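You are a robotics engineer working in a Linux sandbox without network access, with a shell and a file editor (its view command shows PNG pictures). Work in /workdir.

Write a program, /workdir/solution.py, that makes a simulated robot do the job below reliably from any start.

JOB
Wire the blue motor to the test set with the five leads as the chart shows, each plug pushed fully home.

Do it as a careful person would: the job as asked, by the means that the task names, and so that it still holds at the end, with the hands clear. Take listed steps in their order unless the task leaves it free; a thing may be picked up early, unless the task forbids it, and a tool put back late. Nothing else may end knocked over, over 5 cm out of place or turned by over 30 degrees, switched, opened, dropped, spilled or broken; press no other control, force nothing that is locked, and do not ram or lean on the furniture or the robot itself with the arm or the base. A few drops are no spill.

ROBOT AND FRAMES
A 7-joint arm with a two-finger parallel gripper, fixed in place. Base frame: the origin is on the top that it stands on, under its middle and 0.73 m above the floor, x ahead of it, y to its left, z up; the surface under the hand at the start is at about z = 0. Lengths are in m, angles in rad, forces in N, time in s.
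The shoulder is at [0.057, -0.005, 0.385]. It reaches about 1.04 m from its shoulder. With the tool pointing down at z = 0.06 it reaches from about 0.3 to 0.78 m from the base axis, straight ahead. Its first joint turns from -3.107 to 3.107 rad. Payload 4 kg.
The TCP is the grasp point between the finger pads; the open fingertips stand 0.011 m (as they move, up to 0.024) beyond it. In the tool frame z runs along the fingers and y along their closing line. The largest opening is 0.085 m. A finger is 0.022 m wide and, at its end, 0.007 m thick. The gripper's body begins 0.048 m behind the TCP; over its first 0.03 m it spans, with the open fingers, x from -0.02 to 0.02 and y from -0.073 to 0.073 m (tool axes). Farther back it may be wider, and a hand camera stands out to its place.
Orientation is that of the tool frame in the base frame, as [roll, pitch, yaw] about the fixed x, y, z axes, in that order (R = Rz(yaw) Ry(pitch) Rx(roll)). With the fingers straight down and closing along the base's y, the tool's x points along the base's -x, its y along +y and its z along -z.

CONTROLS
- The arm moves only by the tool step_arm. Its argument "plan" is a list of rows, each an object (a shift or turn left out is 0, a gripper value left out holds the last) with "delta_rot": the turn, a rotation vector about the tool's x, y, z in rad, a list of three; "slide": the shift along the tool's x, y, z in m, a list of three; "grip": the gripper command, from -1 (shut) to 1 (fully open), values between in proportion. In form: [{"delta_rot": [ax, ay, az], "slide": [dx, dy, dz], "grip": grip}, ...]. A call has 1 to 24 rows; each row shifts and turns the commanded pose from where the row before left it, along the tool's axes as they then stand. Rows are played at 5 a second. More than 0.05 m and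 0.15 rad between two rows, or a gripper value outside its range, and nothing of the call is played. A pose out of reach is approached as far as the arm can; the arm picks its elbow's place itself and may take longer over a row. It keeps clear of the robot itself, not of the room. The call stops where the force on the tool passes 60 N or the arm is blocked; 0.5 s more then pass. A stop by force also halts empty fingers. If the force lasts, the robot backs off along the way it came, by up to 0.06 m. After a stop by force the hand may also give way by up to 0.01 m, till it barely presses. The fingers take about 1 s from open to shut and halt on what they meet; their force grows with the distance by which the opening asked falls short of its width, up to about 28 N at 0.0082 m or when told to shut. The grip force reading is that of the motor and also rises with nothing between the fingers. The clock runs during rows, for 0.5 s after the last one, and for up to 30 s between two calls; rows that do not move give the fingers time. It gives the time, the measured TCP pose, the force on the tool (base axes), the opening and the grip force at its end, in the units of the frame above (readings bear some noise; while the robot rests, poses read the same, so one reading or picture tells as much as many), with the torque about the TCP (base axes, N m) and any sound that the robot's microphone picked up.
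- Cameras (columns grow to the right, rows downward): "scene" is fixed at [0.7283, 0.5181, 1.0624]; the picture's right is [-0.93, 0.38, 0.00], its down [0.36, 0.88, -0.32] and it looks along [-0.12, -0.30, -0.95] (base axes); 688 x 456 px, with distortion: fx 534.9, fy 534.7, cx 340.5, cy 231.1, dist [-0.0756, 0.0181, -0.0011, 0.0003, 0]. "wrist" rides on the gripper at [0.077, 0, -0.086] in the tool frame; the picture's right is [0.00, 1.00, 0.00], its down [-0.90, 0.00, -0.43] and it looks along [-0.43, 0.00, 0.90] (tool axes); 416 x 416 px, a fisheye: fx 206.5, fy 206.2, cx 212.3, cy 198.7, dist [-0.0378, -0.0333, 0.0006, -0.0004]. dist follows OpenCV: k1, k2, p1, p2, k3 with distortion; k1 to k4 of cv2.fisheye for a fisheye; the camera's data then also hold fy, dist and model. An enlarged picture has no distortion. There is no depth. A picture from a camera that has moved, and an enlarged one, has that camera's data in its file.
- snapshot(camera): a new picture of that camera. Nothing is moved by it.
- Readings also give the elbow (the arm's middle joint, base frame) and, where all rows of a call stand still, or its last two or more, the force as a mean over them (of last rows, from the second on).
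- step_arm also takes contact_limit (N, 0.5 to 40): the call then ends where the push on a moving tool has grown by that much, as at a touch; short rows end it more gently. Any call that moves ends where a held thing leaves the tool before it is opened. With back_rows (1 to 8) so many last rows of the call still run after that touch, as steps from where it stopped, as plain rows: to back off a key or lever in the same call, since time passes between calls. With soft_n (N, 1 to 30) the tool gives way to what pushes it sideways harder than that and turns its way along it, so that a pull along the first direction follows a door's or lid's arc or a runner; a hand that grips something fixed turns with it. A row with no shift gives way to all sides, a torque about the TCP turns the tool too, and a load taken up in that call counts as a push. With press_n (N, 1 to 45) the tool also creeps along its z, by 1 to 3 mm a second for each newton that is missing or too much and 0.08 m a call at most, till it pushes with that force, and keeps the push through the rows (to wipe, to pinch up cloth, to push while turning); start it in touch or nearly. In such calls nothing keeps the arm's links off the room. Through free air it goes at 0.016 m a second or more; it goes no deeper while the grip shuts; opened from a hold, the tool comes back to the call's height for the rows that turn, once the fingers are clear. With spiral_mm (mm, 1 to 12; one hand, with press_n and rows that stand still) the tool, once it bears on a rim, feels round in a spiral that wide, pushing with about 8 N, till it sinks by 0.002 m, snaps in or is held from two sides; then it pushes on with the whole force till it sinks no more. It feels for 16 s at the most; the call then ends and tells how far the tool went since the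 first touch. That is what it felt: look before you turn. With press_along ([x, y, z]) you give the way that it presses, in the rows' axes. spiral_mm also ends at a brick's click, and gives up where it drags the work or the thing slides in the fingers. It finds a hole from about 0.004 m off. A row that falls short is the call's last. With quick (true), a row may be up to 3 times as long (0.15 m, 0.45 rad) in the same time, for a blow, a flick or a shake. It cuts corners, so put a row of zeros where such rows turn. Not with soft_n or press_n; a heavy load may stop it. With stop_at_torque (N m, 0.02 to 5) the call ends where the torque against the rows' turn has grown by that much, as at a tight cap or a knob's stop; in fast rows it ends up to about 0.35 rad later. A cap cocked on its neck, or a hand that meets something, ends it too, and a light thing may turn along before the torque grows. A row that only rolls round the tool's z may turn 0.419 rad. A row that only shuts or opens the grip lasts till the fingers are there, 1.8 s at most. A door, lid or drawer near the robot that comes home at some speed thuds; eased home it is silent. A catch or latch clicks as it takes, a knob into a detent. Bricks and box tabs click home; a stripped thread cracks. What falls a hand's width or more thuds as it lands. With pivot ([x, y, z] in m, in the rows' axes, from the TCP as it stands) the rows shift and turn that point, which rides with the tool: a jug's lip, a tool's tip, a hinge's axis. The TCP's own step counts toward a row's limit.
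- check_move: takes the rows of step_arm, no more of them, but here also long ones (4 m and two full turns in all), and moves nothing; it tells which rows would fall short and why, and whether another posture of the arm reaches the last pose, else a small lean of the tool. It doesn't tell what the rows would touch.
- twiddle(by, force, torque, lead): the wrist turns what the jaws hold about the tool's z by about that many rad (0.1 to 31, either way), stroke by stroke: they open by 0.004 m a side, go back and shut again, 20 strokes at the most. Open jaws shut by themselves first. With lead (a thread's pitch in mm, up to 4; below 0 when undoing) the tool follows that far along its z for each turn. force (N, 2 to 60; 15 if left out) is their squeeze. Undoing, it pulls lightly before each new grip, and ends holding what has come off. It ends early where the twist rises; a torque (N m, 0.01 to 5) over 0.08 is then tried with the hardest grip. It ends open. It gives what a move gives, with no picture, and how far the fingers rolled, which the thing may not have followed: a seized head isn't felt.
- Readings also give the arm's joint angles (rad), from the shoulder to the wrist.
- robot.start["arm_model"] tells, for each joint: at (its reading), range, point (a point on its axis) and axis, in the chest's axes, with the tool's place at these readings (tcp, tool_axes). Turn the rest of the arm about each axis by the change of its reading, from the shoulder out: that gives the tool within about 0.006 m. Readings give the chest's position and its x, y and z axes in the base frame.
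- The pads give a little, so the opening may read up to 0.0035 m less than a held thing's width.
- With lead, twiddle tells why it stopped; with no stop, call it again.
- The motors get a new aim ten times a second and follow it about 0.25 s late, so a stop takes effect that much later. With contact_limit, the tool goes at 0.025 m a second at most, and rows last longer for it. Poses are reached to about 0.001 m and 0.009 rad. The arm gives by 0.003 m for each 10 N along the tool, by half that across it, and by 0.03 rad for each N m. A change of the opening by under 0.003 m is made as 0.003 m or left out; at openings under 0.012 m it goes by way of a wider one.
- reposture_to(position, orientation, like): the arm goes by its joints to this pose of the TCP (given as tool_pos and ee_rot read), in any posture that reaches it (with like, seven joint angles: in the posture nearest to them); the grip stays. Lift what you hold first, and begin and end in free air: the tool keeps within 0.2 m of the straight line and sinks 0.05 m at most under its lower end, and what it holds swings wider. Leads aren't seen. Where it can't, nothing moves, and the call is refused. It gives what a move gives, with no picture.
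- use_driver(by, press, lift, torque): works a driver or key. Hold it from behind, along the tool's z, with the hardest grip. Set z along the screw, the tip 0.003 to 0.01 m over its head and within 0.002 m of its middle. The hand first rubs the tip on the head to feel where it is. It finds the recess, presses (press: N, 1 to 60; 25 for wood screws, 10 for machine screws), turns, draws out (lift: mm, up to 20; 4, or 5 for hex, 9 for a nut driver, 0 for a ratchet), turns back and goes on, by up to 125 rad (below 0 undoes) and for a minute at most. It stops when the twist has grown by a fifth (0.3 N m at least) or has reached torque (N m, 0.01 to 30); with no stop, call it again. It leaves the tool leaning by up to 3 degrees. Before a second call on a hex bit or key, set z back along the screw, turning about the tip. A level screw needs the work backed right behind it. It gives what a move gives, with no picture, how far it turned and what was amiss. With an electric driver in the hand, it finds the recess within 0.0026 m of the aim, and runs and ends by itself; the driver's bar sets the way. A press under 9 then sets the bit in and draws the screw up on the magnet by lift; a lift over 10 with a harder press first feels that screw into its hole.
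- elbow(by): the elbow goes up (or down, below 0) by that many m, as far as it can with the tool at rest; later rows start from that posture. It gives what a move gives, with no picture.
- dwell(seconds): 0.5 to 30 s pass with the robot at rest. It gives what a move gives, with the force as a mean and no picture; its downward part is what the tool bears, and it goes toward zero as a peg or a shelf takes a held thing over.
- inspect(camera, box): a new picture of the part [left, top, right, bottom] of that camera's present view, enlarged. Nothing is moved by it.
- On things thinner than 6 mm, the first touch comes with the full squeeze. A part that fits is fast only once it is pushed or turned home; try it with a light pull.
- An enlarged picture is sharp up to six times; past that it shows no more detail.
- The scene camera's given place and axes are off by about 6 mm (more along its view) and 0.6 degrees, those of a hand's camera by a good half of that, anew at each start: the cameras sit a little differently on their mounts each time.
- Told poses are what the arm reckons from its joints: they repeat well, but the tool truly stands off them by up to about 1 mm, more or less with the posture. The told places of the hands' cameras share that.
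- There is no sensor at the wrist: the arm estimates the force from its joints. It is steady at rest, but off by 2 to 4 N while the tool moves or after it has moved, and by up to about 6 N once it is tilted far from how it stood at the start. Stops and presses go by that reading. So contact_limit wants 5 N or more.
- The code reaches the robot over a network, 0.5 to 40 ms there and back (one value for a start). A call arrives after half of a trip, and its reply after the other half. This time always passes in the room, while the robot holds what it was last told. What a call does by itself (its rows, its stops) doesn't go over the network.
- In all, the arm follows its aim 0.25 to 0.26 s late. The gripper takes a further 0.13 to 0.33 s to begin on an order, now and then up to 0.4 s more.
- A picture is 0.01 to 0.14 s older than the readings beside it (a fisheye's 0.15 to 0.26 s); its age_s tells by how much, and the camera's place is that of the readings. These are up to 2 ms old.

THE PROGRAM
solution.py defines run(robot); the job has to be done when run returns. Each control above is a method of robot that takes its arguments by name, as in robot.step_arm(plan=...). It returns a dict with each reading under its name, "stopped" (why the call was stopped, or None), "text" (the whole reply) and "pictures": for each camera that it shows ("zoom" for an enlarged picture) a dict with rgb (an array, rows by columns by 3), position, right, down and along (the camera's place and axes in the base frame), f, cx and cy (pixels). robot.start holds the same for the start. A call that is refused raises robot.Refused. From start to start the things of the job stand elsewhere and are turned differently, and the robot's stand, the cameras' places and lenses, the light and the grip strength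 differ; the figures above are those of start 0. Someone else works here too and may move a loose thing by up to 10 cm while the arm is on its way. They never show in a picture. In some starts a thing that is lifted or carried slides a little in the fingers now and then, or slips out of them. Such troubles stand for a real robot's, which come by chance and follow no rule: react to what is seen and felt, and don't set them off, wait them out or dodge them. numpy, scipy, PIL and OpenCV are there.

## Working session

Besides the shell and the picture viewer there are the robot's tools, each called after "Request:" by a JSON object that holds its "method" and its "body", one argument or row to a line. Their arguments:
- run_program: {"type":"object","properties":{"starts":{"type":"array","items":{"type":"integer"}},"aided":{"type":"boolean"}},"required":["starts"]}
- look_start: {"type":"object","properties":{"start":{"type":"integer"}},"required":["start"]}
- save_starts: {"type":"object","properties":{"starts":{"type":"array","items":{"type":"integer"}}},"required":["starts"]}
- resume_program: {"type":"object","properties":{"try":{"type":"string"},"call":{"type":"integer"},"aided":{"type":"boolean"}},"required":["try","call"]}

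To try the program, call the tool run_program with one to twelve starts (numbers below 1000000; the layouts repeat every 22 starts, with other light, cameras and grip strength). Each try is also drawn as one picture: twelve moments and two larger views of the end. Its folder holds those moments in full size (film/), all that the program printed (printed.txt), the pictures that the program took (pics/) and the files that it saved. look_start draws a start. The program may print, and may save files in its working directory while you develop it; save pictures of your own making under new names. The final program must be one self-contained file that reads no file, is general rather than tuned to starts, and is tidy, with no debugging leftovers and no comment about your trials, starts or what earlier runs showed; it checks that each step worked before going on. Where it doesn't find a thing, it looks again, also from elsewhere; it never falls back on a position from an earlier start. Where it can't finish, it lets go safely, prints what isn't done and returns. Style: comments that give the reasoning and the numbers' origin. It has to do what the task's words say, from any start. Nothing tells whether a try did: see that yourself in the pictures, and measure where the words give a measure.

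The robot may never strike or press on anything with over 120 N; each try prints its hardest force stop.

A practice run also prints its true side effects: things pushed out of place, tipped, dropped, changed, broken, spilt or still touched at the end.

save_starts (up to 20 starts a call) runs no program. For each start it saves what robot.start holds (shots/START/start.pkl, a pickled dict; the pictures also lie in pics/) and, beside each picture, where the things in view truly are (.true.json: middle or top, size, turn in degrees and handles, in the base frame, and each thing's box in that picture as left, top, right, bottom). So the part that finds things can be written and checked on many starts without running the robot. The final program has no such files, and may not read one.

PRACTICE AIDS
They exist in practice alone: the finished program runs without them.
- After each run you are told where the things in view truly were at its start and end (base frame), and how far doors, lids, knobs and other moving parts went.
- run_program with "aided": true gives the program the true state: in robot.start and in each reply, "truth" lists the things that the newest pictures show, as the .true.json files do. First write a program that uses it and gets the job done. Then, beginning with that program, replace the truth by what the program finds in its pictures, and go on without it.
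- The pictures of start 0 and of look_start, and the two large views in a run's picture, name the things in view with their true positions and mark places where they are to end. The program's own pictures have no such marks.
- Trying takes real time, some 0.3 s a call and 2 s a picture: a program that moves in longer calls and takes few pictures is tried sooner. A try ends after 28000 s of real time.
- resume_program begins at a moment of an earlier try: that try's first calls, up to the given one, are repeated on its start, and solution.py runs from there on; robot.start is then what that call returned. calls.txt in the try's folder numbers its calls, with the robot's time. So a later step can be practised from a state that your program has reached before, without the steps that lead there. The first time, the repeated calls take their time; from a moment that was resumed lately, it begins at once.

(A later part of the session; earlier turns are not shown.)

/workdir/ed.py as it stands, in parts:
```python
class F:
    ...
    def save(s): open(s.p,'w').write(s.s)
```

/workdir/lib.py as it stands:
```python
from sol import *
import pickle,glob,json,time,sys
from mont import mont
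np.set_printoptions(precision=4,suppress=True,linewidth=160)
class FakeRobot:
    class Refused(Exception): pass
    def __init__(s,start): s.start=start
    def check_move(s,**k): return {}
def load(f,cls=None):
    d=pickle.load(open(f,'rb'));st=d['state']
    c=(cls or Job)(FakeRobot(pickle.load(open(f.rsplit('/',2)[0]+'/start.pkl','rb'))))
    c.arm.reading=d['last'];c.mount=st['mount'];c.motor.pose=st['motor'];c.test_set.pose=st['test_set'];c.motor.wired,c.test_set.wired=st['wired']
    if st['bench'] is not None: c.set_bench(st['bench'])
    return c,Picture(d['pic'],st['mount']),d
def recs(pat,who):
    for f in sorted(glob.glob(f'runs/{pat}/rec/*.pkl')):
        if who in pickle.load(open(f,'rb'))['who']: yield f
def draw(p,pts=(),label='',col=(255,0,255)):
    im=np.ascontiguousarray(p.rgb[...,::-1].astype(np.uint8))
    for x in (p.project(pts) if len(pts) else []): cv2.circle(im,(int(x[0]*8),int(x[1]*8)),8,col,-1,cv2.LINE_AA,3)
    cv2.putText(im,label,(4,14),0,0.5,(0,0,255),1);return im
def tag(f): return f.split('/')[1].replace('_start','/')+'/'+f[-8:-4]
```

```bash
cd /workdir; cat src/a_base.py
```

```text
"""Wire the blue motor to the test set with the five leads.

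The plugs lie flat but go in upright.  Each is therefore gripped with the hand
leaning back over its cable; a quarter turn later the plug hangs pin down, with
the hand leaning behind the sockets and the cable falling away to the front.
Everything is found with the wrist camera, whose mount is first measured on the
socket rings.  Poses are 4 x 4 matrices; lengths are in m, angles in rad.
"""
import contextlib
import functools
import itertools

import cv2
import numpy as np
from scipy.optimize import least_squares
from scipy.spatial.transform import Rotation

rad = np.radians
UP = np.array([0.0, 0.0, 1.0])

# The chart: lead colour -> (test set socket, motor socket).  The order suits the motor:
# the hand leans over its back row and toward the test set, so the front row (U2, Z1)
# comes first, and each row is filled from the shaft's side.
CHART = {"black": ("N1", "U2"), "yellow": ("CAP", "Z1"), "green": ("PE", "E"),
         "blue": ("N2", "Z2"), "red": ("L", "U1")}

# Device frames sit in the middle of the socket panel: u (x) along the socket rows,
# v (y) toward the front, z up.  Sizes were measured in enlarged pictures.
MOTOR_SOCKETS = {"U1": (0.038, -0.018), "Z2": (0.0, -0.018), "E": (-0.038, -0.018),
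                 "Z1": (0.019, 0.018), "U2": (-0.019, 0.018)}
SET_SOCKETS = {"L": (0.08, 0.037), "N1": (0.04, 0.037), "CAP": (0.0, 0.037),
               "N2": (-0.04, 0.037), "PE": (-0.08, 0.037)}
MOTOR_HEIGHT, SET_HEIGHT = 0.138, 0.070
RING_RADIUS = 0.0085

# A plug's frame sits on the front face of its eight-sided body, z along the pin.
PLUG_RADIUS, BODY, TAPER, PIN = 0.0065, 0.0296, 0.01, 0.017
CABLE_LENGTH, CABLE_RADIUS = 0.58, 0.002

# Tool frame: the camera is on its +x side.  Nearly shut, the pads end 0.024 m
# beyond the TCP; they are 0.022 m wide and 0.007 m thick there.
TIP_Z, PAD_HALF, PAD_THICK = 0.024, 0.011, 0.007
CAMERA_AT = np.array([0.077, 0.0, -0.086])
FULL_GAP = 0.085
# Angle between tool and pin.  At 42 degrees the hand clears the table by 0.04 m at
# the pick-up, and the camera clears the panel by as much at the socket.
SLANT = rad(42)


class Trouble(Exception):
    """A step didn't work; the caller looks again and makes a new attempt."""


class OutOfReach(Trouble):
    """A plug is hidden or hemmed in, so the same attempt would only fail again."""


# ---------------------------------------------------------------- geometry

def turn(vector):
    return Rotation.from_rotvec(vector).as_matrix()


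def rotvec(matrix):
    return Rotation.from_matrix(matrix).as_rotvec()


def frame(position=(0, 0, 0), rotation=np.eye(3)):
    pose = np.eye(4)
    pose[:3, :3], pose[:3, 3] = rotation, position
    return pose


def flat_frame(x, y, z, yaw):
    return frame((x, y, z), turn(UP * yaw))


def nudge(change):
    """The small motion given by three shifts and a rotation vector."""
    return frame(change[:3], turn(change[3:]))


def inverse(pose):
    return frame(-pose[:3, :3].T @ pose[:3, 3], pose[:3, :3].T)


def apply(pose, points):
    return np.asarray(points, float) @ pose[:3, :3].T + pose[:3, 3]


def shifted(pose, shift):
    return frame(pose[:3, 3] + shift, pose[:3, :3])


def raised_to(pose, z):
    return shifted(pose, UP * max(0.0, z - pose[2, 3]))


def blend(a, b, part):
    between = turn(part * rotvec(a[:3, :3].T @ b[:3, :3]))
    return frame(a[:3, 3] + part * (b[:3, 3] - a[:3, 3]), a[:3, :3] @ between)


def apart(a, b):
    """Distance and angle between two poses."""
    return np.linalg.norm(b[:3, 3] - a[:3, 3]), np.linalg.norm(rotvec(a[:3, :3].T @ b[:3, :3]))


def in_steps(start, way, step=0.04, angle=0.13):
    """The poses after `start` on straight lines through `way`."""
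    poses = []
    for a, b in zip([start] + list(way), way):
        distance, swing = apart(a, b)
        count = int(max(1, np.ceil(distance / step), np.ceil(swing / angle)))
        poses += [blend(a, b, (i + 1) / count) for i in range(count)]
    return poses


def bearing(vector):
    return np.arctan2(vector[1], vector[0])


def wrap(angle):
    return (angle + np.pi) % (2 * np.pi) - np.pi


def hand_rotation(side, tilt):
    """Fingers down with the camera toward the bearing `side`, then tilted that way."""
    return turn(UP * side) @ np.diag([1.0, -1.0, -1.0]) @ turn([0, tilt, 0])


def lying_plug(x, y, yaw, z=PLUG_RADIUS):
    """A plug flat on the bench, with its x up and its pin toward the bearing `yaw`."""
    return frame((x, y, z), hand_rotation(yaw, np.pi / 2))


# ---------------------------------------------------------------- what the hand can hit

@functools.lru_cache(maxsize=None)
def hand_points(gap):
    """Points on the hand's outline, 0.01 m apart or less, in the tool frame."""
    inner = gap / 2
    # Blocks as (x from, x to, y from, y to, z from, z to), mirrored in y; taken from
    # side and front views of the hand.
    blocks = [(-PAD_HALF, PAD_HALF, inner, inner + PAD_THICK, 0.014, TIP_Z),
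              (-PAD_HALF, PAD_HALF, inner, inner + 0.013, -0.015, 0.014),
              (-0.015, 0.015, inner, inner + 0.034, -0.030, -0.015),
              (-0.015, 0.015, inner, 0.050 + inner / 2, -0.048, -0.030),
              (-0.016, 0.016, 0.0, 0.065 + inner / 5, -0.085, -0.048),
              (-0.021, 0.021, 0.0, 0.043, -0.103, -0.060),
              (-0.055, -0.032, 0.0, 0.022, -0.127, -0.084),     # box opposite the camera
              (0.063, 0.099, 0.0, 0.014, -0.120, -0.084),       # camera
              (0.035, 0.079, 0.0, 0.047, -0.167, -0.139)]       # vision module
    points = []
    for block in blocks:
        axes = [np.linspace(a, b, int(np.ceil((b - a) / 0.01)) + 1)
                for a, b in zip(block[::2], block[1::2])]
        grid = np.array(list(itertools.product(*axes)))
        on_face = np.isclose(grid, block[::2]) | np.isclose(grid, block[1::2])
        points += [grid[on_face.sum(1) >= 2] * (1, side, 1) for side in (1, -1)]
    around = np.linspace(0, 2 * np.pi, 16, endpoint=False)
    points += [np.c_[0.039 * np.cos(around), 0.039 * np.sin(around), np.full(16, z)]
               for z in np.arange(-0.103, -0.26, -0.015)]
    return np.vstack(points)


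class Box:
    def __init__(self, pose, low, high):
        low, high = np.array(low, float), np.array(high, float)
        self.pose = pose @ frame((low + high) / 2)
        self.half = (high - low) / 2

    def distance(self, points):
        out = np.abs((points - self.pose[:3, 3]) @ self.pose[:3, :3]) - self.half
        return np.linalg.norm(np.maximum(out, 0), axis=-1) + np.minimum(out.max(-1), 0)

    def corners(self):
        return apply(self.pose, self.half * list(itertools.product((-1, 1), repeat=3)))


def finger_boxes(pose, gap):
    """Boxes that hold all that the camera sees of the hand; opening draws the tips back."""
    tip = TIP_Z + 0.002 - 0.013 * (gap / FULL_GAP) ** 2
    blocks = [((-0.013, gap / 2 - 0.002, -0.02), (0.013, gap / 2 + 0.015, tip)),
              ((-0.02, gap / 2 - 0.012, -0.09), (0.02, 0.08, tip - 0.036)),
              ((-0.03, 0.0, -0.12), (0.03, 0.08, -0.045))]
    return [Box(pose @ frame(rotation=turn(UP * half)), low, high) for low, high in blocks for half in (0, np.pi)]


def clearance(boxes, points):
    return np.min([box.distance(points) for box in boxes], axis=0)


def hand_clearance(boxes, poses, gap):
    """For each tool pose, the least distance from the hand to the boxes."""
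    poses = np.asarray(poses)
    points = hand_points(round(gap, 3)) @ poses[:, :3, :3].transpose(0, 2, 1) + poses[:, None, :3, 3]
    return clearance(boxes, points).min(1)


# The robot's own stand (plate and pole) is fixed in the base frame.
STAND = [Box(frame(), (-0.10, -0.135, 0.0), (0.135, 0.225, 0.105)),
         Box(frame(), (-0.085, 0.135, 0.1), (-0.025, 0.195, 1.2))]
BENCH = Box(frame(), (-2, -2, -1), (2, 2, 0))
CABLE_ZONE = Box(frame(), (-2, -2, -1), (2, 2, 0.215))     # seated cables arch up to here


class Device:
    """The motor or the test set: its pose, its sockets and which of them are wired."""

    def __init__(self, name, height, sockets, solids):
        self.name, self.height, self.sockets, self.solids = name, height, sockets, solids
        self.pose = None
        self.wired = {}
        self.may_have_moved = False

    def socket(self, name):
        return self.pose @ frame((*self.sockets[name], 0))

    def free_sockets(self):
        return [name for name in self.sockets if name not in self.wired]

    def boxes(self):
        return [Box(self.pose, low, high) for low, high in self.solids]

    def plug_boxes(self):
        """Seated plugs with their tapers; the cables above them give way."""
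        return [Box(self.socket(name), (-half, -half, 0), (half, half, top))
                for name in self.wired for half, top in ((PLUG_RADIUS, BODY), (0.004, BODY + TAPER + 0.004))]


def new_motor():
    return Device("motor", MOTOR_HEIGHT, MOTOR_SOCKETS, [
        ((-0.058, -0.045, -0.04), (0.058, 0.045, 0.0)),           # terminal box
        ((-0.085, -0.058, -0.112), (0.113, 0.058, -0.045)),       # the round body: its waist,
        ((-0.085, -0.042, -0.138), (0.113, 0.042, -0.02)),        # its top and belly
        ((-0.054, -0.062, -0.138), (0.054, 0.062, -0.128)),       # feet
        ((-0.114, -0.007, -0.086), (-0.08, 0.007, -0.071))])      # shaft


def new_test_set():
    return Device("test set", SET_HEIGHT, SET_SOCKETS, [((-0.12, -0.07, -0.07), (0.12, 0.07, 0.0))])


# ---------------------------------------------------------------- the arm

class ArmModel:
    """Kinematics for many postures at once, to foresee where straight moves lead."""

    def __init__(self, start):
        model, chest = start["arm_model"], np.array(start["chest position"])
        self.at = np.array(model["at"])
        self.low, self.high = np.array(model["range"]).T
        self.points = np.array(model["point"]) + chest
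        self.axes = np.array(model["axis"]) / np.linalg.norm(model["axis"], axis=1)[:, None]
        self.tool = frame(np.array(model["tcp"]) + chest,
                          Rotation.from_matrix(np.array(model["tool_axes"]).T).as_matrix())

    def forward(self, q):
        """Tool position and rotation, and each joint's point and axis."""
        rotation, shift = np.tile(np.eye(3), (len(q), 1, 1)), np.zeros((len(q), 3))
        points, axes = [], []
        for point, axis, angle in zip(self.points, self.axes, (q - self.at).T):
            points.append(rotation @ point + shift)
            axes.append(rotation @ axis)
            rotation = rotation @ turn(angle[:, None] * axis)
            shift = points[-1] - rotation @ point
        return (rotation @ self.tool[:3, 3] + shift, rotation @ self.tool[:3, :3],
                np.stack(points, 1), np.stack(axes, 1))

    def solve(self, q, pose, rounds):
        """Least joint motion to the pose, as the robot does it; also tells who got there."""
        for _ in range(rounds):
            position, rotation, points, axes = self.forward(q)
            # Angles count as the arc that they make at 0.3 m, the length of the hand.
            error = np.c_[pose[:3, 3] - position, 0.3 * rotvec(pose[:3, :3] @ rotation.transpose(0, 2, 1))]
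            jacobian = np.concatenate([np.cross(axes, position[:, None] - points), 0.3 * axes], 2)
            normal = jacobian.transpose(0, 2, 1) @ jacobian + 2e-4 * np.eye(6)
            step = (jacobian @ np.linalg.solve(normal, error[..., None]))[..., 0]
            step *= 0.4 / np.maximum(0.4, np.abs(step).max(1, keepdims=True))
            q = np.clip(q + step, self.low, self.high)
        return q, np.linalg.norm(error, axis=1) < 0.002

    def room(self, q, boxes):
        """Clearance of the links (0.05 m thick), and margin to the joints' ends."""
        points = self.forward(q)[2]
        # Upper arm, forearm and the first half of the wrist; the rest counts as hand.
        links = np.stack([points[:, a] + part * length * (points[:, b] - points[:, a])
                          for a, b, length in ((2, 3, 1), (3, 5, 1), (5, 6, 0.5)) for part in (0.25, 0.5, 0.75, 1)], 1)
        # Singular postures count as ends, too: a straight elbow, and a straight wrist that would
        # have to bend across its hinge.  From there the arm may go on in either of two ways.
        margin = np.minimum.reduce([np.minimum(q - self.low, self.high - q).min(1), 0.7 * (np.abs(q[:, 3]) - 0.2),
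                                    0.35 * np.hypot(np.cos(q[:, 4]), np.sin(q[:, 5]))])
        return clearance(boxes, links).min(1) - 0.05, margin

    def follow(self, q, poses, boxes):
        """Postures at the end of the poses, and each run's merit (-inf where it fails)."""
        q, merit = q.copy(), np.full(len(q), np.inf)
        for pose in poses:
            alive = np.flatnonzero(merit > -np.inf)
            if not len(alive):
                break
            ahead, there = self.solve(q[alive], pose, 4)
            free, margin = self.room(ahead, boxes)
            # Where a joint has to leap, the real arm may go another way.
            leap = np.abs(ahead - q[alive]).max(1)
            good = there & (free > 0.012) & (margin > 0.06) & (leap < 0.55)
            here = np.minimum.reduce([free / 0.08, margin / 0.35, (0.6 - leap) / 0.3, np.ones(len(alive))])
            merit[alive] = np.minimum(merit[alive], np.where(good, here, -np.inf))
            q[alive] = ahead
        return q, merit

    def postures(self, pose):
        """A spread of postures for the pose: elbow swung either way, wrist flipped or not."""
        toward = bearing(pose[:3, 3] - 0.3 * pose[:3, 2])
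        seeds = np.array([(toward + 0.55 * swing, 0.8, swing, 1.5, roll, bend, spin)
                          for swing in (-1.2, -0.6, 0.0, 0.6, 1.2) for roll in (-2.2, 0.0, 2.2)
                          for bend in (-1.0, 1.0) for spin in (-2.0, 0.0, 2.0)])
        q, there = self.solve(seeds, pose, 25)
        return q[there & (q[:, 1] > -0.3)]


class Arm:
    """The robot's controls in terms of poses."""

    def __init__(self, robot):
        self.robot = robot
        self.reading = robot.start
        self.model = ArmModel(robot.start)
        self.wall = None
        self.sounds = ""        # all that was heard since someone cleared it

    @property
    def pose(self):
        return frame(self.reading["tool_pos"], Rotation.from_euler("xyz", self.reading["ee_rot"]).as_matrix())

    @property
    def joints(self):
        return np.array([self.reading["joint angles"]])

    @property
    def gap(self):
        return self.reading["finger_gap"]

    @property
    def force(self):
        return np.array(self.reading["contact_force"])

    @staticmethod
    def rows(poses):
        steps = [inverse(a) @ b for a, b in zip(poses, poses[1:])]
        return [{"slide": step[:3, 3].tolist(), "delta_rot": rotvec(step[:3, :3]).tolist()} for step in steps]

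    def play(self, rows, **options):
        """Play rows; False if the call was stopped."""
        self.reading = self.robot.step_arm(plan=rows, **options)
        self.sounds += "".join(line for line in self.reading["text"].splitlines() if line.startswith("heard"))
        return not self.reading["stopped"]

    def wall_room(self, poses):
        """The links' least distance from the wall, from here through the poses."""
        if self.wall is None:
            return np.inf
        postures = [self.joints]
        for pose in poses:
            postures.append(self.model.solve(postures[-1], pose, 3)[0])
        return self.model.room(np.vstack(postures[1:]), [self.wall])[0].min()

    def attempt(self, way, step=0.04, angle=0.13, **options):
        """Go through the poses on straight lines; False if the arm was stopped on the way."""
        poses = in_steps(self.pose, way, step, angle)
        rows = self.rows([self.pose] + poses)
        while rows:
            # The arm picks its elbow's place itself, and the model foresees that (to 0.03 m)
            # only for some 0.2 m.  So it goes in parts, and the elbow is raised off the wall.
            count = min(24, round(0.2 / step))
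            if self.wall_room(poses[:count]) < 0.0:
                with contextlib.suppress(self.robot.Refused):
                    self.reading = self.robot.elbow(by=0.15)
                if self.wall_room(poses[:count]) < min(-0.02, self.wall_room([self.pose]) - 0.002):
                    return False
            if not self.play(rows[:count], **options):
                return False
            rows, poses = rows[count:], poses[count:]
        return True

    def move(self, way, **options):
        if not self.attempt(way, **options):
            raise Trouble(f"the arm stopped: {self.reading['stopped'] or 'its elbow is at the wall'}")
        distance, angle = apart(self.pose, way[-1])
        if distance > 0.008 or angle > 0.05:
            raise Trouble("the arm fell short")

    def settle_at(self, pose, within=0.0006):
        """Move, then take out what joint friction leaves (about 0.001 m)."""
        for _ in range(4):
            self.move([pose], step=0.02)
            if apart(self.pose, pose)[0] < within:
                break

    def reaches(self, way):
        """The robot's own verdict on a way from here; it knows its body better than the model."""
        return not self.robot.check_move(plan=self.rows([self.pose] + list(way))[:24]).get("would fall short")

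    def open_to(self, gap):
        self.play([{"grip": 2 * gap / FULL_GAP - 1}])

    def rest(self, seconds=0.5):
        self.reading = self.robot.dwell(seconds=seconds)

    def swing(self, path):
        """Go by joints through the postures, in stages too short for the robot to take another way."""
        here = self.joints[0]
        for joints, following in zip(path, [*path[1:], np.inf]):
            if np.abs(following - here).max() > 0.9:
                here = joints
                position, rotation = (part[0] for part in self.model.forward(joints[None])[:2])
                try:
                    self.reading = self.robot.reposture_to(
                        position=position.tolist(), orientation=Rotation.from_matrix(rotation).as_euler("xyz").tolist(),
                        like=joints.tolist())
                except self.robot.Refused:
                    return False
                if self.reading["stopped"]:
                    raise Trouble(f"the arm stopped: {self.reading['stopped']}")
        return True

    def swing_path(self, goal, boxes):
        """Postures from here to the goal that keep off everything, or None."""
        parts = np.linspace(0, 1, 25)[1:, None]
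        # An arm that starts too near to something must still be able to leave.
        least = min(0.01, self.model.room(self.joints, boxes)[0][0] - 0.003)
        for lift in (0.0, 0.3, 0.6):        # of the shoulder, half way
            path = self.joints + parts * (goal - self.joints) - lift * np.sin(np.pi * parts) * np.eye(7)[1]
            poses = [frame(*pose) for pose in zip(*self.model.forward(path)[:2])]
            if (self.model.room(path, boxes)[0].min() > least
                    and hand_clearance(boxes + [CABLE_ZONE], poses, self.gap).min() > 0.012):
                return path
        return None

    def best_merit(self, way, boxes):
        return self.model.follow(self.model.postures(way[0]), in_steps(way[0], way), boxes)[1].max(initial=-np.inf)

    def travel(self, way, boxes, least=0.0):
        """Go to way[0] in a posture that does all the rest with the `least` merit; False if there is none."""
        model, rest, there = self.model, in_steps(way[0], way), in_steps(self.pose, way[:1])
        straight, merit = model.follow(self.joints, there, boxes)
        if (merit[0] > 0.3 and model.follow(straight, rest, boxes)[1][0] > max(least, 0.6)
                and hand_clearance(boxes, there, self.gap).min() > 0.01 and self.reaches(way)):
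            self.move(way[:1])
            if model.follow(self.joints, rest, boxes)[1][0] > max(least, 0.3):
                return True
        q = np.vstack([straight, model.postures(way[0])])
        merit = model.follow(q, rest, boxes)[1]
        if merit.max() <= least:
            return False
        # Among equals: the elbow high, and little way to go.
        liking = merit + 0.5 * model.forward(q)[2][:, 3, 2] - 0.03 * np.abs(q - self.joints).sum(1)
        paths = (self.swing_path(q[i], boxes) for i in np.argsort(-liking)[:15] if merit[i] > least)
        for path in itertools.islice((path for path in paths if path is not None), 3):
            if self.swing(path) and self.reaches(way):
                self.move(way[:1])
                return True
        return False
```

```bash
cd /workdir; cat dbg.sh; ls runs | tail -15; d=$(ls -d runs/062*52*); echo $d; ls $d; tail -40 $d/printed.txt | cut -c1-400; cat exp_main.py; cat res.py
```

```text
#!/bin/bash
# compact event log; lines of attempts that went straight through are left out unless $2 is set
for d in /workdir/runs/$1; do echo -n "## $(basename $d)"; awk '/^[0-9]/{n=$1} /^DBG/{ if ($2=="rings" || $2=="pressed" && $5==1) next; if ($2=="=====") printf "\n[%s]", n; $1=""; printf "%s;", $0}' $d/log.txt | sed -E "s/===== //; s/ +/ /g; s/\[ /[/g; s/'//g; s/np.float64//g; s/, /,/g; s/test set/set/; s/; the commanded pose is now the measured one//; s/([^0-9])0\./\1./g; s/TROUBLE/!!/g; s/ nogrip [^;]*;//; s/rough \[[^]]*\] \[(\[[^]]*\]),\[[^]]*\],\[[^]]*\]\]/rough\1/; s/(over [^ ]* [^ ]*) \[[^]]*\]/\1/g; s/(circle [A-Za-z]* [^ ]*) \[[^]]*\]/\1/g; s/True/T/g; s/False/F/g" | { if [ -z "$2" ]; then grep -vE '^\[[0-9]+\] [a-z]+ [a-z]+;( rough[^;]*;( slip [^;]*;)+)? (norings; )?over [^;]*; hop [^;]*; push T [^;]*;$';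 else cat; fi; }; done
061_start35
061_start57
061_start79
062_start101
062_start13
062_start145
062_start206
062_start30
062_start35
062_start52
062_start57
062_start74
062_start79
062_start8
062_start96
runs/062_start52
calls.txt
film
film.png
log.txt
pics
printed.txt
rec
solution.py
start.pkl
from sol import *
from rec import *
import glob,json
np.set_printoptions(precision=4,suppress=True,linewidth=200)
def shot(c,centre,half=.25):
    p=Picture(c.robot.start['pictures']['scene'],np.eye(4))
    px=p.project(centre+np.array([(x,y,z) for x in(-half,half) for y in(-half*.56,half*.56) for z in(0,half*.4)]))
    lo=np.maximum(px.min(0),0);hi=np.minimum(px.max(0),(687,455))
    c.robot.inspect(camera='scene',box=np.r_[lo,hi].astype(int).tolist())
class W(Job):
    def debug(s,tag,*a):
        a=list(a)
        if tag=='shot': return shot(s,s.test_set.pose[:3,3]*(1,1,0)+s.bench[:3,1]*.07)
        if tag=='prop': return out('DBG prop',a[0])
        if len(a)>1 and getattr(a[-1],'shape',0)==(4,4):
            if tag=='over': d=(inverse(a[-2])@a[-1])[:3,3]
            else: d=a[-1][:3,3]-a[-2][:3,3]
            a[-2:]=[np.round(d*1000,1)]
        if a and isinstance(a[0],dict): a[0]=[round(float(v),3) for v in a[0].values()]
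        out('DBG',tag,*a)
        if tag=='=====' and s.robot.n>s.cut: raise Cut()
    cut=2200
class Cut(Exception): pass
def resumed(rb,run,n,cls=W):
    rb.start=pickle.load(open(f'/workdir/runs/{run}/start.pkl','rb'));now=rb.last;rb.n=n
    pickle.dump(rb.start,open('start.pkl','wb'))
    f=[f for f in sorted(glob.glob(f'/workdir/runs/{run}/rec/*.pkl')) if int(f[-8:-4])>n][0];st=pickle.load(open(f,'rb'))['state']
    c=cls(rb);c.arm.reading=now;c.mount=st['mount'];c.motor.pose=st['motor'];c.test_set.pose=st['test_set'];c.motor.wired,c.test_set.wired=st['wired'];c.set_bench(st['bench']);rb.job=c
    return c
def run(robot):
    rb=Rec(robot);c=None
    try:
        if robot.start['time_s']>0:
            import res;res.go(rb)
        else:
            c=W(rb);rb.job=c
            c.work()
    except Cut: pass
    finally:
        c=rb.job;out('DBG ===== END',len(c.motor.wired)+len(c.test_set.wired),'t',rb.last['time_s'],'real',round(time.time()-rb.t0))
from exp import *
def go(rb):
    c=resumed(rb,'048_start79',215);arm=c.arm;T=c.footing()
    grip=STOPPER_GRIPS[0];p0=lying_plug(0,0,0);held=inverse(grip.pose(p0))@p0
    root=apply(T,(.02,.07,0));pt=lambda:apply(arm.pose@held,(0,0,-grip.back))
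    L=np.linalg.norm(pt()-root);out('DBG L',L)
    def at(length,az,el,side,off=70):
        a=bearing(T[:3,0]);pull=hand_rotation(a+rad(az),rad(90+el))[:,2]
        R=turn(pull*rad(side-az))@hand_rotation(a+rad(az),rad(90+el-42+off))
        return frame(root+length*pull+R@(0,0,grip.back),R)@inverse(held)
    AZ,EL=20,80
    best=[]
    for side in (-15,):
        way=[at(L-.015,110,80,(95+side)/2,48),at(L-.015,AZ,EL,side),at(.56,AZ,EL,side)]
        best.append((round(float(arm.model.follow(arm.joints,in_steps(arm.pose,way),c.obstacles()+[BENCH])[1][0]),2),side,way))
    out('DBG',[b[:2] for b in best]);way=max(best,key=lambda b:min(b[0],.5)-abs(b[1]-20)/500)[2]
    arm.attempt(way[:2],step=.015,angle=.08);c.debug('shot')
    side=max(best,key=lambda b:min(b[0],.5)-abs(b[1]-20)/500)[1]
    plan=[(.45,AZ,EL,0),(.5,AZ,EL,0),(.53,AZ,EL,1)]
    plan+=[(.5,AZ,EL,0),(.54,AZ,EL,0),(.5,AZ,EL,0),(.542,AZ,EL,0),(.5,AZ,EL,0),(.545,AZ,EL,1)]
    for L,az,el,pic in plan:
        ok=arm.attempt([at(L,az,el,side)],step=.008,contact_limit=40)
        if pic or not ok: out('DBG s',rb.n,L,(apply(inverse(T),pt())*1000).round().astype(int),(T[:3,:3].T@arm.force).round().astype(int),arm.gap,(arm.reading['stopped'] or '')[:44],arm.sounds)
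        if pic: shot(c,apply(T,(.13,.06,0)),.07)
    root=apply(T,(.11,.07,0))
    for az,el,F in((90,68,20),(100,58,15),(105,48,12),(105,48,16),(85,55,12),(60,80,26)):
        p=at(.50,az,el,side+(az-20)*.5,70+(80-el)*.3)
        ok=arm.attempt([p],step=.015,angle=.08,contact_limit=25)
        d=pt()-root;d/=np.linalg.norm(d)
        ok=arm.play([{}]*16,press_n=F,press_along=(arm.pose[:3,:3].T@d).tolist())
        out('DBG p',rb.n,az,el,(apply(inverse(T),pt())*1000).round().astype(int),(T[:3,:3].T@arm.force).round().astype(int),arm.gap,(arm.reading['stopped'] or '')[:44],arm.sounds,arm.joints.round(1))
        shot(c,apply(T,(.13,.06,0)),.07)
        if np.linalg.norm(arm.force)<5: break
```

```bash
cd /workdir; tail -42 runs/062_start52/log.txt | cut -c1-260; grep -h "DBG pressed\|DBG push\|DBG circle" runs/062_start8/log.txt | head -40
```

```text
675 step t 1029.8 p [0.3682, 0.1633, 0.2054] F [-1.0, 0.4, -0.4] gap 0.0135 q [0.7, 0.7, 0.7, 2.0, -0.8, 1.2, -1.5] nnect/wire/carry/move/attempt/play 
676 step t 1032.0 p [0.4041, 0.1401, 0.2664] F [0.2, -1.2, 2.1] gap 0.0135 q [0.3, 0.6, 0.6, 1.9, -0.8, 1.3, -0.7] nnect/wire/carry/move/attempt/play 
677 step t 1034.1 p [0.4228, 0.0192, 0.2635] F [-1.1, 1.2, 1.0] gap 0.0135 q [-0.0, 0.7, 0.6, 1.8, -0.8, 1.5, -0.3] nnect/wire/carry/move/attempt/play 
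678 step t 1034.8 p [0.4227, 0.0198, 0.2457] F [-0.5, -0.8, 0.4] gap 0.0135 q [-0.0, 0.7, 0.5, 1.8, -0.8, 1.5, -0.3] nnect/wire/carry/move/attempt/play 
679 dwel t 1035.8 p [0.4227, 0.0199, 0.2456] F [-0.6, -0.6, 0.3] gap 0.0135 q [-0.0, 0.7, 0.5, 1.8, -0.8, 1.5, -0.3] _lead/trouble_in/connect/wire/rest 
680 pic zoom f 1077.7 onnect/wire/remeasure/read_rings/enlarge
DBG rings ['U1'] [ 0.8 -1.7 -0.1]
681 pic zoom f 788.8 rouble_in/connect/wire/held_pose/enlarge
DBG over -14.8 4.5 [-1.6  0.4 -2.8]
682 step t 1039.7 p [0.4235, 0.0243, 0.1923] F [-0.6, 0.8, -0.7] gap 0.0135 q [0.1, 0.7, 0.6, 1.9, -0.8, 1.2, -0.3] in/connect/wire/enter/attempt/play 
683 step t 1042.5 p [0.4214, 0.0574, 0.1895] F [0.3, -1.2, -0.4] gap 0.0135 q [0.2, 0.7, 0.6, 2.0, -0.8, 1.1, -0.3] in/connect/wire/enter/attempt/play 
684 step t 1043.3 p [0.4207, 0.0487, 0.1892] F [0.5, 0.4, 0.4] gap 0.0135 q [0.2, 0.7, 0.6, 2.0, -0.8, 1.1, -0.3] /enter/settle_at/move/attempt/play 
685 step t 1044.0 p [0.4216, 0.0497, 0.1889] F [-0.4, 0.9, -0.9] gap 0.0135 q [0.2, 0.7, 0.6, 2.0, -0.8, 1.1, -0.3] /enter/settle_at/move/attempt/play 
686 step t 1044.7 p [0.4207, 0.0486, 0.1898] F [0.0, 1.3, -0.2] gap 0.0135 q [0.2, 0.7, 0.6, 2.0, -0.8, 1.1, -0.3] /enter/settle_at/move/attempt/play 
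687 step t 1045.5 p [0.4217, 0.0494, 0.1884] F [-0.3, 0.6, 0.1] gap 0.0135 q [0.2, 0.7, 0.6, 2.0, -0.8, 1.1, -0.3] /enter/settle_at/move/attempt/play 
688 step t 1047.0 p [0.421, 0.0499, 0.181] F [0.5, 0.5, 5.2] gap 0.0135 q [0.2, 0.7, 0.6, 2.0, -0.8, 1.1, -0.3] in/connect/wire/enter/attempt/play 
DBG hop 6.3
689 step t 1049.7 p [0.4207, 0.0506, 0.1736] F [-0.6, 1.4, -0.3] gap 0.0132 q [0.2, 0.7, 0.6, 2.0, -0.8, 1.1, -0.3] onnect/wire/push_home/attempt/play ['stopped in row 11: the force on the tool changed by as much as was asked; the co']
DBG push False -7.4
690 step t 1052.0 p [0.4209, 0.0506, 0.1702] F [-5.0, 1.1, 22.6] gap 0.0132 q [0.2, 0.7, 0.6, 2.0, -0.8, 1.1, -0.3] ble_in/connect/wire/push_home/play 
DBG circle False -10.8 [-5.0, 1.1, 22.6]
691 step t 1054.3 p [0.4208, 0.0505, 0.1682] F [-6.2, 0.7, 27.7] gap 0.0132 q [0.2, 0.7, 0.5, 2.0, -0.8, 1.1, -0.3] ble_in/connect/wire/push_home/play ['heard: snap']
DBG circle True -12.8 [-6.2, 0.7, 27.7]
692 step t 1055.5 p [0.4207, 0.0507, 0.1683] F [-4.3, 1.1, 18.4] gap 0.0132 q [0.2, 0.7, 0.5, 2.0, -0.8, 1.1, -0.3] ble_in/connect/wire/push_home/play 
DBG pressed -12.7 18 1
693 step t 1056.6 p [0.4208, 0.0508, 0.1695] F [-2.1, 1.7, 4.3] gap 0.0132 q [0.2, 0.7, 0.5, 2.0, -0.8, 1.1, -0.3] ble_in/connect/wire/push_home/play 
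DBG pressed -11.5 4 1
694 step t 1058.1 p [0.4211, 0.051, 0.1698] F [2.5, -0.5, 0.1] gap 0.0219 q [0.2, 0.7, 0.5, 2.0, -0.8, 1.1, -0.3] connect/wire/leave_in/open_to/play 
695 step t 1059.4 p [0.4268, 0.0322, 0.2033] F [0.2, 0.8, 0.0] gap 0.0219 q [0.2, 0.7, 0.6, 1.9, -0.8, 1.2, -0.3] connect/wire/leave_in/attempt/play 
696 step t 1060.5 p [0.4272, 0.0319, 0.2768] F [0.0, 0.0, 0.8] gap 0.0219 q [0.2, 0.5, 0.6, 1.8, -0.7, 1.3, -0.5] ckets/face/go_to/rise/attempt/play 
698 step t 1061.7 p [0.3798, 0.0409, 0.2767] F [0.8, -0.2, 0.2] gap 0.0219 q [0.3, 0.4, 0.7, 2.1, -0.7, 1.1, -0.7] ace/go_to/travel/move/attempt/play 
699 step t 1063.1 p [0.3806, 0.0417, 0.2523] F [1.3, 0.1, 1.0] gap 0.0219 q [0.3, 0.4, 0.7, 2.1, -0.8, 1.1, -0.6] ckets/face/go_to/move/attempt/play 
700 dwel t 1064.2 p [0.3807, 0.0417, 0.2523] F [1.4, 0.1, 0.9] gap 0.0219 q [0.3, 0.4, 0.7, 2.1, -0.8, 1.1, -0.6] e_in/check_sockets/face/go_to/rest 
701 pic zoom f 703.8 uble_in/check_sockets/read_rings/enlarge
702 step t 1065.0 p [0.3802, 0.0418, 0.2768] F [0.0, -0.1, 0.6] gap 0.0219 q [0.3, 0.3, 0.7, 2.1, -0.7, 1.1, -0.7] ckets/face/go_to/rise/attempt/play 
704 step t 1066.7 p [0.5763, 0.0496, 0.276] F [-0.3, 0.3, 1.5] gap 0.0219 q [0.2, 0.8, 0.6, 1.4, -0.8, 1.4, -0.8] ace/go_to/travel/move/attempt/play 
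705 step t 1067.7 p [0.6543, 0.0521, 0.2756] F [0.0, 0.6, -0.3] gap 0.0219 q [0.1, 0.9, 0.6, 1.0, -0.8, 1.6, -0.9] ace/go_to/travel/move/attempt/play 
706 step t 1068.8 p [0.6557, 0.051, 0.1846] F [0.3, 0.6, 0.2] gap 0.0219 q [0.1, 1.0, 0.6, 1.1, -0.9, 1.4, -0.8] ckets/face/go_to/move/attempt/play 
707 dwel t 1069.8 p [0.6557, 0.051, 0.1846] F [0.3, 1.5, 0.8] gap 0.0219 q [0.1, 1.0, 0.6, 1.1, -0.9, 1.4, -0.8] e_in/check_sockets/face/go_to/rest 
708 pic zoom f 365.4 uble_in/check_sockets/read_rings/enlarge
709 step t 1071.8 p [0.6553, 0.0503, 0.2754] F [-0.1, 1.1, -0.3] gap 0.0219 q [0.1, 0.9, 0.6, 1.0, -0.8, 1.6, -0.9] work/rise/attempt/play 
DBG ===== END 10 t 1071.8 real 1390
DBG push True -12.4
DBG pressed -12.4 18 1
DBG pressed -12.2 4 1
DBG push True -16.6
DBG pressed -16.8 19 1
DBG pressed -16.7 3 1
DBG push True -12.2
DBG pressed -12.4 17 1
DBG pressed -12.3 3 1
DBG push True -17.0
DBG pressed -17.3 21 1
DBG pressed -17.1 3 1
DBG push True -12.6
DBG pressed -12.8 19 1
DBG pressed -12.6 4 1
DBG push True -17.8
DBG pressed -18.1 22 1
DBG pressed -17.9 6 1
DBG push True -11.8
DBG pressed -12.0 18 1
DBG pressed -11.8 4 1
DBG push True -13.6
DBG pressed -13.8 23 1
DBG pressed -13.7 6 1
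DBG push True -15.4
DBG pressed -15.6 18 1
DBG pressed -15.5 4 1
DBG push False -3.3
DBG circle False -5.0 [-2.9, -2.2, 23.4]
DBG circle False -9.0 [-3.0, -2.8, 24.8]
DBG circle False -20.5 [-4.0, 1.3, 32.0]
DBG push True -14.8
DBG pressed -15.0 21 1
DBG pressed -14.9 4 1
```

```bash
cd /workdir; cat src/d_job.py; ls runs/062_start52/pics | tail -12; cat zs.py
```

```text
# ---------------------------------------------------------------- the workplace

CRUISE_Z = 0.25         # the lowest point of the hand passes over seated cables at this height
CAMERA_TILT = rad(25.5)  # the camera looks this far off the tool's z, toward the fingers


def aloft(pose):
    return shifted(pose, UP * max(0.0, CRUISE_Z - apply(pose, hand_points(0.02))[:, 2].min()))


def view_pose(target, distance, side, tilt, aim):
    """The tool pose that shows the target `aim` above the picture's middle, clear of the fingers."""
    rotation = hand_rotation(side, tilt)
    ray = np.array([np.sin(aim - CAMERA_TILT), 0, np.cos(aim - CAMERA_TILT)])
    return frame(target - rotation @ (CAMERA_AT + distance * ray), rotation)


class Cell:
    """What is known of the workplace, and the ways to look at it."""

    def __init__(self, robot):
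        self.robot, self.arm = robot, Arm(robot)
        self.motor, self.test_set = new_motor(), new_test_set()
        self.devices = (self.motor, self.test_set)
        self.mount = np.eye(4)
        self.lens = robot.start["pictures"]["wrist"]
        self.bench = None       # frame on the front edge, level with the test set: x along it, y outward
        self.backdrop = []
        self.overview, self.loose = None, []

    def obstacles(self):
        boxes = STAND + self.backdrop
        for device in self.devices:
            if device.pose is not None:
                boxes = boxes + device.boxes() + device.plug_boxes()
        return boxes

    def set_bench(self, edge):
        """Lay the bench frame on that edge, and keep the arm off the chart and the wall."""
        self.bench = edge
        # The chart (0.42 m wide, 0.265 m high) stands behind the test set's right half, 0.40 m or more
        # from the edge, and leans back by 33 degrees.
        chart = Box(self.bench @ frame((0, -0.40, 0), turn([rad(33), 0, 0])), (-0.24, -0.1, 0), (0.38, 0, 0.32))
        # The bench is 0.70 m deep.  The elbow is 0.02 m thicker than the links, and strays by 0.04 m.
        self.arm.wall = Box(self.bench, (-2, -2, -1), (2, -0.64, 2))
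        self.backdrop = [chart, self.arm.wall]

    def on_bench(self, points):
        """Points in the bench frame."""
        return apply(inverse(self.bench), points)

    def snapshot(self):
        return Picture(self.robot.snapshot(camera="wrist")["pictures"]["wrist"], self.mount)

    def enlarge(self, points):
        """An enlarged picture of the part of the wrist camera's view that holds the points."""
        # The camera's told place rides with the tool, so the lens's first picture tells the box.
        lens = Picture(self.lens, self.mount)
        lens.pose = self.arm.pose @ frame(CAMERA_AT, turn([0, -CAMERA_TILT, 0]) @ turn(UP * np.pi / 2)) @ self.mount
        # Beyond 125 px from the middle an undistorted picture spends its pixels on the rim.
        pixels = np.clip(lens.project(points), lens.centre - 125, lens.centre + 125)
        middle = (pixels.min(0) + pixels.max(0)) / 2
        half = max(np.ptp(pixels, axis=0).max() / 2, 35)       # six times is the sharpest
        middle = np.clip(middle, lens.centre - 125 + half, lens.centre + 125 - half)
        box = np.round(np.r_[middle - half, middle + half]).astype(int).tolist()
        return Picture(self.robot.inspect(camera="wrist", box=box)["pictures"]["zoom"], self.mount)

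    def rise(self):
        above = aloft(self.arm.pose)
        if apart(self.arm.pose, above)[0] > 0.005:
            self.arm.attempt([above])

    def go_to(self, poses):
        """Take the hand to the first of the poses that it can get to from above."""
        self.rise()
        boxes = self.obstacles() + [BENCH]
        for pose in poses:
            way = [aloft(pose), pose]
            if hand_clearance(boxes, in_steps(way[0], way), self.arm.gap).min() < 0.012:
                continue
            if self.arm.travel(way, boxes):
                self.arm.move([pose])
                self.arm.rest()
                return True
        return False

    def look_down(self, target, distance, side, aim=rad(15)):
        """Put the camera over the target, with its side as near to `side` as the arm allows."""
        return self.go_to(view_pose(target, distance, side + rad(swing), CAMERA_TILT - aim + rad(lean), aim)
                          for lean in (0, 20, -20) for swing in (0, 45, -45, 90, -90, 180))

    def spot(self, device, picture, centre, reach):
        """Take the device's rough pose from a wide picture, if it shows there."""
        score, pose = match_panel(picture, device, centre, reach, rad(np.arange(-180, 180, 6)))
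        # A panel in full view correlates by 0.6 to 0.8, other things by 0.45 at most.
        if score > 0.5:
            device.pose = match_panel(picture, device, pose[:3, 3], 0.02,
                                      bearing(pose[:3, 0]) + rad(np.arange(-6, 6.1, 1.5)))[1]
        return score > 0.5

    def first_views(self):
        """The pictures of the start, then new ones toward the left, away from the wall."""
        yield from (Picture(self.robot.start["pictures"][camera], np.eye(4)) for camera in ("scene", "wrist"))
        for toward, radius in ((15, 0.5), (40, 0.45), (15, 0.35), (25, 0.65)):
            self.look_down(apply(flat_frame(0, 0, 0.1, rad(toward)), (radius, 0, 0)), 0.37, rad(toward))
            yield self.snapshot()

    def find_devices(self):
        """Rough poses of the bench's edge and of both devices."""
        for count, picture in enumerate(self.first_views()):
            found = [device for device in self.devices
                     if device.pose is not None or self.spot(device, picture, np.array([0.45, 0.1, 0.1]), 0.4)]
            if len(found) == 2 or found and count:
                break
        else:
            raise Trouble("neither the motor nor the test set is to be seen")
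        # They stand in a row along the bench, 0.28 m apart and some 0.3 m from its edge.
        row = flat_frame(*found[-1].pose[:2, 3], 0.0, bearing(sum(device.pose[:3, 0] for device in found)))
        row = row @ frame((0.28 * (found[-1] is self.motor), 0, 0))
        if len(found) == 2:
            row = flat_frame(*row[:3, 3], bearing(self.test_set.pose[:3, 3] - self.motor.pose[:3, 3] + 0.4 * row[:3, 0]))
        self.take_edge(Picture(self.robot.start["pictures"]["scene"], np.eye(4)), row @ frame((0, 0.3, 0)))
        for device in self.devices:
            if device.pose is None:
                device.pose = row @ frame((-0.28 * (device is self.motor), 0, device.height))
            self.locate(device)

    def locate(self, device):
        """Look from above for a device within 0.15 m of where it is thought to be."""
        for u, v, side in ((0, 0, 0), (0, 0.05, -90), (0.08, 0.05, 45), (-0.08, 0.05, -45)):
            if (self.look_down(apply(device.pose, (u, v, 0)), 0.3, bearing(self.bench[:3, 0]) + rad(side))
                    and self.spot(device, self.snapshot(), device.pose[:3, 3], 0.15)):
                return
        raise Trouble(f"the {device.name} is not to be seen")

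    def take_edge(self, picture, guess):
        contrast, edge = find_edge(picture, guess)
        edge = edge if contrast > 0.3 else guess      # the true edge has 0.45 or more
        self.set_bench(edge @ frame((apply(inverse(edge), guess[:3, 3])[0], 0, 0)))

    def read_rings(self, device, reach, names):
        """An enlarged picture of those sockets, and the rings found in it."""
        around = np.vstack([plane_grid(device.socket(name), *[0.01 + reach] * 3).reshape(-1, 3) for name in names])
        picture = self.enlarge(around)
        return picture, find_rings(picture, device, names, reach)

    def face(self, device, side, tilt):
        """Point the camera at a device's sockets from that side of it, with the hand at that tilt (degrees)."""
        middle = apply(device.pose, (*np.mean(list(device.sockets.values()), axis=0), 0))
        side = bearing(device.pose[:3, 0]) + rad(side)
        return self.go_to(view_pose(middle, 0.21, side + rad(swing), rad(tilt), rad(10)) for swing in (0, 30, -30))

    def sight(self, device, side, tilt):
        """Fit a device to its free rings.  Returns the picture, the device and the rings; None if they don't show."""
        free = device.free_sockets()
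        if not self.face(device, side, tilt):
            return None
        picture, rings = self.read_rings(device, 0.012, free)
        if len(rings) < max(1, len(free) - 1):
            return None
        pose, misfit = fit_panel(picture, device, rings, np.array([0.01, 0.01, 0.001, 0.005, 0.005, 0.1]))
        if misfit > 0.0004:
            return None
        device.pose = pose
        return picture, device, rings

    def survey(self):
        """Find both devices, measure the camera's mount on their rings, and then the bench's edge."""
        self.find_devices()
        # Views from several sides and slants tell a shifted camera from a shifted device.
        views = [(self.test_set, 0, 20), (self.test_set, -90, -25), (self.test_set, -90, 20),
                 (self.motor, -90, -25), (self.motor, 0, 20), (self.motor, 90, 20), (self.motor, -90, 40)]
        sightings = list(filter(None, itertools.starmap(self.sight, views)))
        if any(sum(seen is device for _, seen, _ in sightings) < 2 for device in self.devices):
            raise Trouble("too few good views of the sockets")
        self.mount, poses = calibrate(sightings)
        for device, pose in poses.items():
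            device.pose = pose
        # The scene camera puts the edge up to 0.025 m off, and plugs lie as near to it as that.
        if self.look_down(apply(self.bench, (-0.15, -0.1, 0)), 0.45, bearing(self.bench[:3, 1]), aim=0.0):
            self.take_edge(self.snapshot(), self.bench)

    def find_again(self, device):
        """Bring the pose of a device up to date; it keeps the old one if nothing better is seen."""
        device.may_have_moved, known = False, device.pose
        with contextlib.suppress(Trouble):
            self.locate(device)
        distance, angle = apart(known, device.pose)
        if distance < 0.006 and angle < rad(4):     # within the error of a wide picture
            device.pose = known
        return self.sight(device, -90, -25) or self.sight(device, -90, 20)

    def check_sockets(self, device):
        """Strike off the sockets that have lost their plug."""
        if device.wired and (self.face(device, -90, -25) or self.face(device, -90, -10)):
            for name, rays in self.read_rings(device, 0.003, list(device.wired))[1].items():
                if len(rays) >= 44:     # of 48; seen aslant, a plug hides a quarter of its ring
                    del device.wired[name]

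    def bench_view(self, picture, centre, radius):
        return BenchView(picture, centre, radius, self.bench, self.obstacles() + finger_boxes(self.arm.pose, self.arm.gap))

    def lookouts(self, device):
        """Places (u, v, camera side) in the bench frame to look down on, the device's own end first."""
        motor = self.on_bench(self.motor.pose[:3, 3])[0]
        ends = [(motor - 0.13, -0.13, np.pi), (0.14, -0.13, 0.0)]
        own, other = ends if device is self.motor else ends[::-1]
        return [own, (motor / 2, -0.17, -np.pi / 2), (own[0], -0.27, own[2]), other, (motor / 2, -0.05, own[2])]

    def overlook(self, u, v, side):
        """Look down on that part of the bench, and note the loose plugs there."""
        centre = apply(self.bench, (u, v, 0))
        if not self.look_down(centre, 0.38, bearing(self.bench[:3, 0]) + side):
            return []
        self.overview = self.bench_view(self.snapshot(), centre, 0.36)
        self.loose = self.overview.plugs()
        return self.loose

    def close_view(self, plug):
        around = plane_grid(frame(plug.middle), 0.045, 0.045, 0.045).reshape(-1, 3)
        return self.bench_view(self.enlarge(around), plug.middle, 0.06)

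    def look_closer(self, plug):
        """The plug as an enlarged picture shows it, or None if there is none after all."""
        view = self.close_view(plug)
        seen = view.plug_near(plug.colour, plug.middle)
        if seen.likeness < 0.35 or not view.sees(seen.middle):
            return None
        pose = view.pin_first(plug.colour, fit_outline(view.picture, seen.pose, is_rough=True))
        return Plug(plug.colour, fit_outline(view.picture, pose), seen.likeness, view)

    def look_along(self, plug):
        """The pieces of a plug's cable, from an enlarged picture in which the fingers hide none of it."""
        middle = apply(plug.pose, (0, 0, -0.13))
        if not self.look_down(middle, 0.36, bearing(-self.bench[:3, 1])):
            return []
        picture = self.enlarge(plane_grid(frame(middle), 0.13, 0.13, 0.13).reshape(-1, 3))
        return list(self.bench_view(picture, middle, 0.13).cable(plug))

    def find_plug(self, colour, device):
        for u, v, side in self.lookouts(device):
            centre = apply(self.bench, (u, v, 0))
            plugs = [plug for plug in self.overlook(u, v, side) if plug.colour == colour]
            # Sure ones first, and of a lead's two plugs the nearer.
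            for plug in sorted(plugs, key=lambda plug: np.linalg.norm(plug.middle - centre) + (plug.likeness < 0.55)):
                camera = self.overview.picture
                if np.abs(camera.project(plug.middle) - camera.centre).max() > 100:
                    self.look_down(plug.middle, 0.38, bearing(self.bench[:3, 0]) + side)
                seen = self.look_closer(plug)
                if seen:
                    self.loose = [other for other in self.loose if other is not plug]
                    return seen
        raise OutOfReach(f"no loose {colour} plug is to be seen")
724_zoom.json
724_zoom.png
729_zoom.json
729_zoom.png
737_zoom.json
737_zoom.png
738_zoom.json
738_zoom.png
758_zoom.json
758_zoom.png
765_zoom.json
765_zoom.png
# usage: zs.py run colour : when the truth of a seated motor plug or the motor changes
from lib import *
run=sys.argv[1];col=sys.argv[2];last={}
for f in sorted(glob.glob(f'runs/{run}/rec/*.pkl')):
    d=pickle.load(open(f,'rb'))
    for t in d['truth'] or []:
        if (t['name']==col+' plug' and t['centre'][2]>.14) or t['name']=='blue motor':
            v=(t['centre'],t.get('tilt'),t.get('foot_top_z'))
            if last.get(t['name'])!=v: last[t['name']]=v;print(f[-8:-4],t['name'],v,d['who'][-40:])
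```

```bash
cd /workdir; python zs.py 062_start52 red | tail; grep -h "DBG pressed" runs/05[0-9]*/log.txt runs/06*/log.txt | awk '{ if (NR%2==1) {a=$3; f=$4} else { d=$3-a; printf "%.1f\n", d } }' | sort -n | uniq -c; ls runs/062_start52/film; ls runs/062_start52/pics | tail -30 | grep png
```

```text
0008 blue motor ([0.379, 0.075, 0.069], 0, [0.0, 0.138]) e_in/survey/find_devices/locate/snapshot
0577 red plug ([0.731, 0.076, 0.155], 1, [0.127, 0.183]) onnect/wire/remeasure/read_rings/enlarge
0680 red plug ([0.418, 0.034, 0.229], 18, [0.2, 0.258]) onnect/wire/remeasure/read_rings/enlarge
0701 red plug ([0.418, 0.062, 0.151], 2, [0.124, 0.179]) uble_in/check_sockets/read_rings/enlarge
     62 0.1
    193 0.2
     27 0.3
      2 0.4
      1 0.5
      1 0.7
      1 0.8
      1 1.2
00_0s.png
01_36s.png
02_75s.png
03_113s.png
04_169s.png
05_235s.png
06_372s.png
07_512s.png
08_668s.png
09_788s.png
10_924s.png
11_1072s.png
616_zoom.png
630_zoom.png
631_zoom.png
653_wrist.png
654_zoom.png
668_zoom.png
692_wrist.png
693_zoom.png
707_zoom.png
724_zoom.png
729_zoom.png
737_zoom.png
738_zoom.png
758_zoom.png
765_zoom.png
```

```bash
cd /workdir; for f in runs/05[0-9]*/log.txt runs/06*/log.txt; do grep "DBG" $f | awk -v f=$f '/=====/{c=$0} /DBG over/{o=$0} /DBG push/{p=$0} /DBG pressed/{ n++; if (n%2==1) {a=$3; b=$0} else if ($3-a>0.35) print f, c, o, p, b, $0 }'; done; python - <<'E'
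from PIL import Image
a=[Image.open(f'/workdir/runs/062_start52/pics/{n}_zoom.png').resize((500,500)) for n in (737,738,758)]
m=Image.new('RGB',(1500,500))
for i,x in enumerate(a): m.paste(x,(500*i,0))
m.save('/workdir/v/m.png')
E
```

```text
runs/056_start13/log.txt DBG ===== yellow test set DBG over -1.0 6.9 [ 0.2  0.  -0.5] DBG push True -11.4 DBG pressed -12.0 18 1 DBG pressed -11.5 5 1
runs/056_start13/log.txt DBG ===== green test set DBG over -0.2 6.3 [ 0.1 -0.2  0.2] DBG push True -11.3 DBG pressed -11.7 20 1 DBG pressed -10.9 4 1
runs/056_start13/log.txt DBG ===== blue test set DBG over 0.2 6.1 [ 0.1 -0.4  3.1] DBG push True -11.2 DBG pressed -11.6 20 1 DBG pressed -10.9 4 1
runs/056_start13/log.txt DBG ===== red test set DBG over -0.2 7.0 [-0.4 -0.5 -0.6] DBG push True -11.8 DBG pressed -12.2 18 1 DBG pressed -11.8 5 1
runs/062_start206/log.txt DBG ===== black test set DBG over 2.4 6.0 [-0.2  0.5  1. ] DBG push False -6.3 DBG pressed -12.7 20 1 DBG pressed -12.3 4 1
runs/062_start52/log.txt DBG ===== red motor DBG over -14.8 4.5 [-1.6  0.4 -2.8] DBG push False -7.4 DBG pressed -12.7 18 1 DBG pressed -11.5 4 1
```

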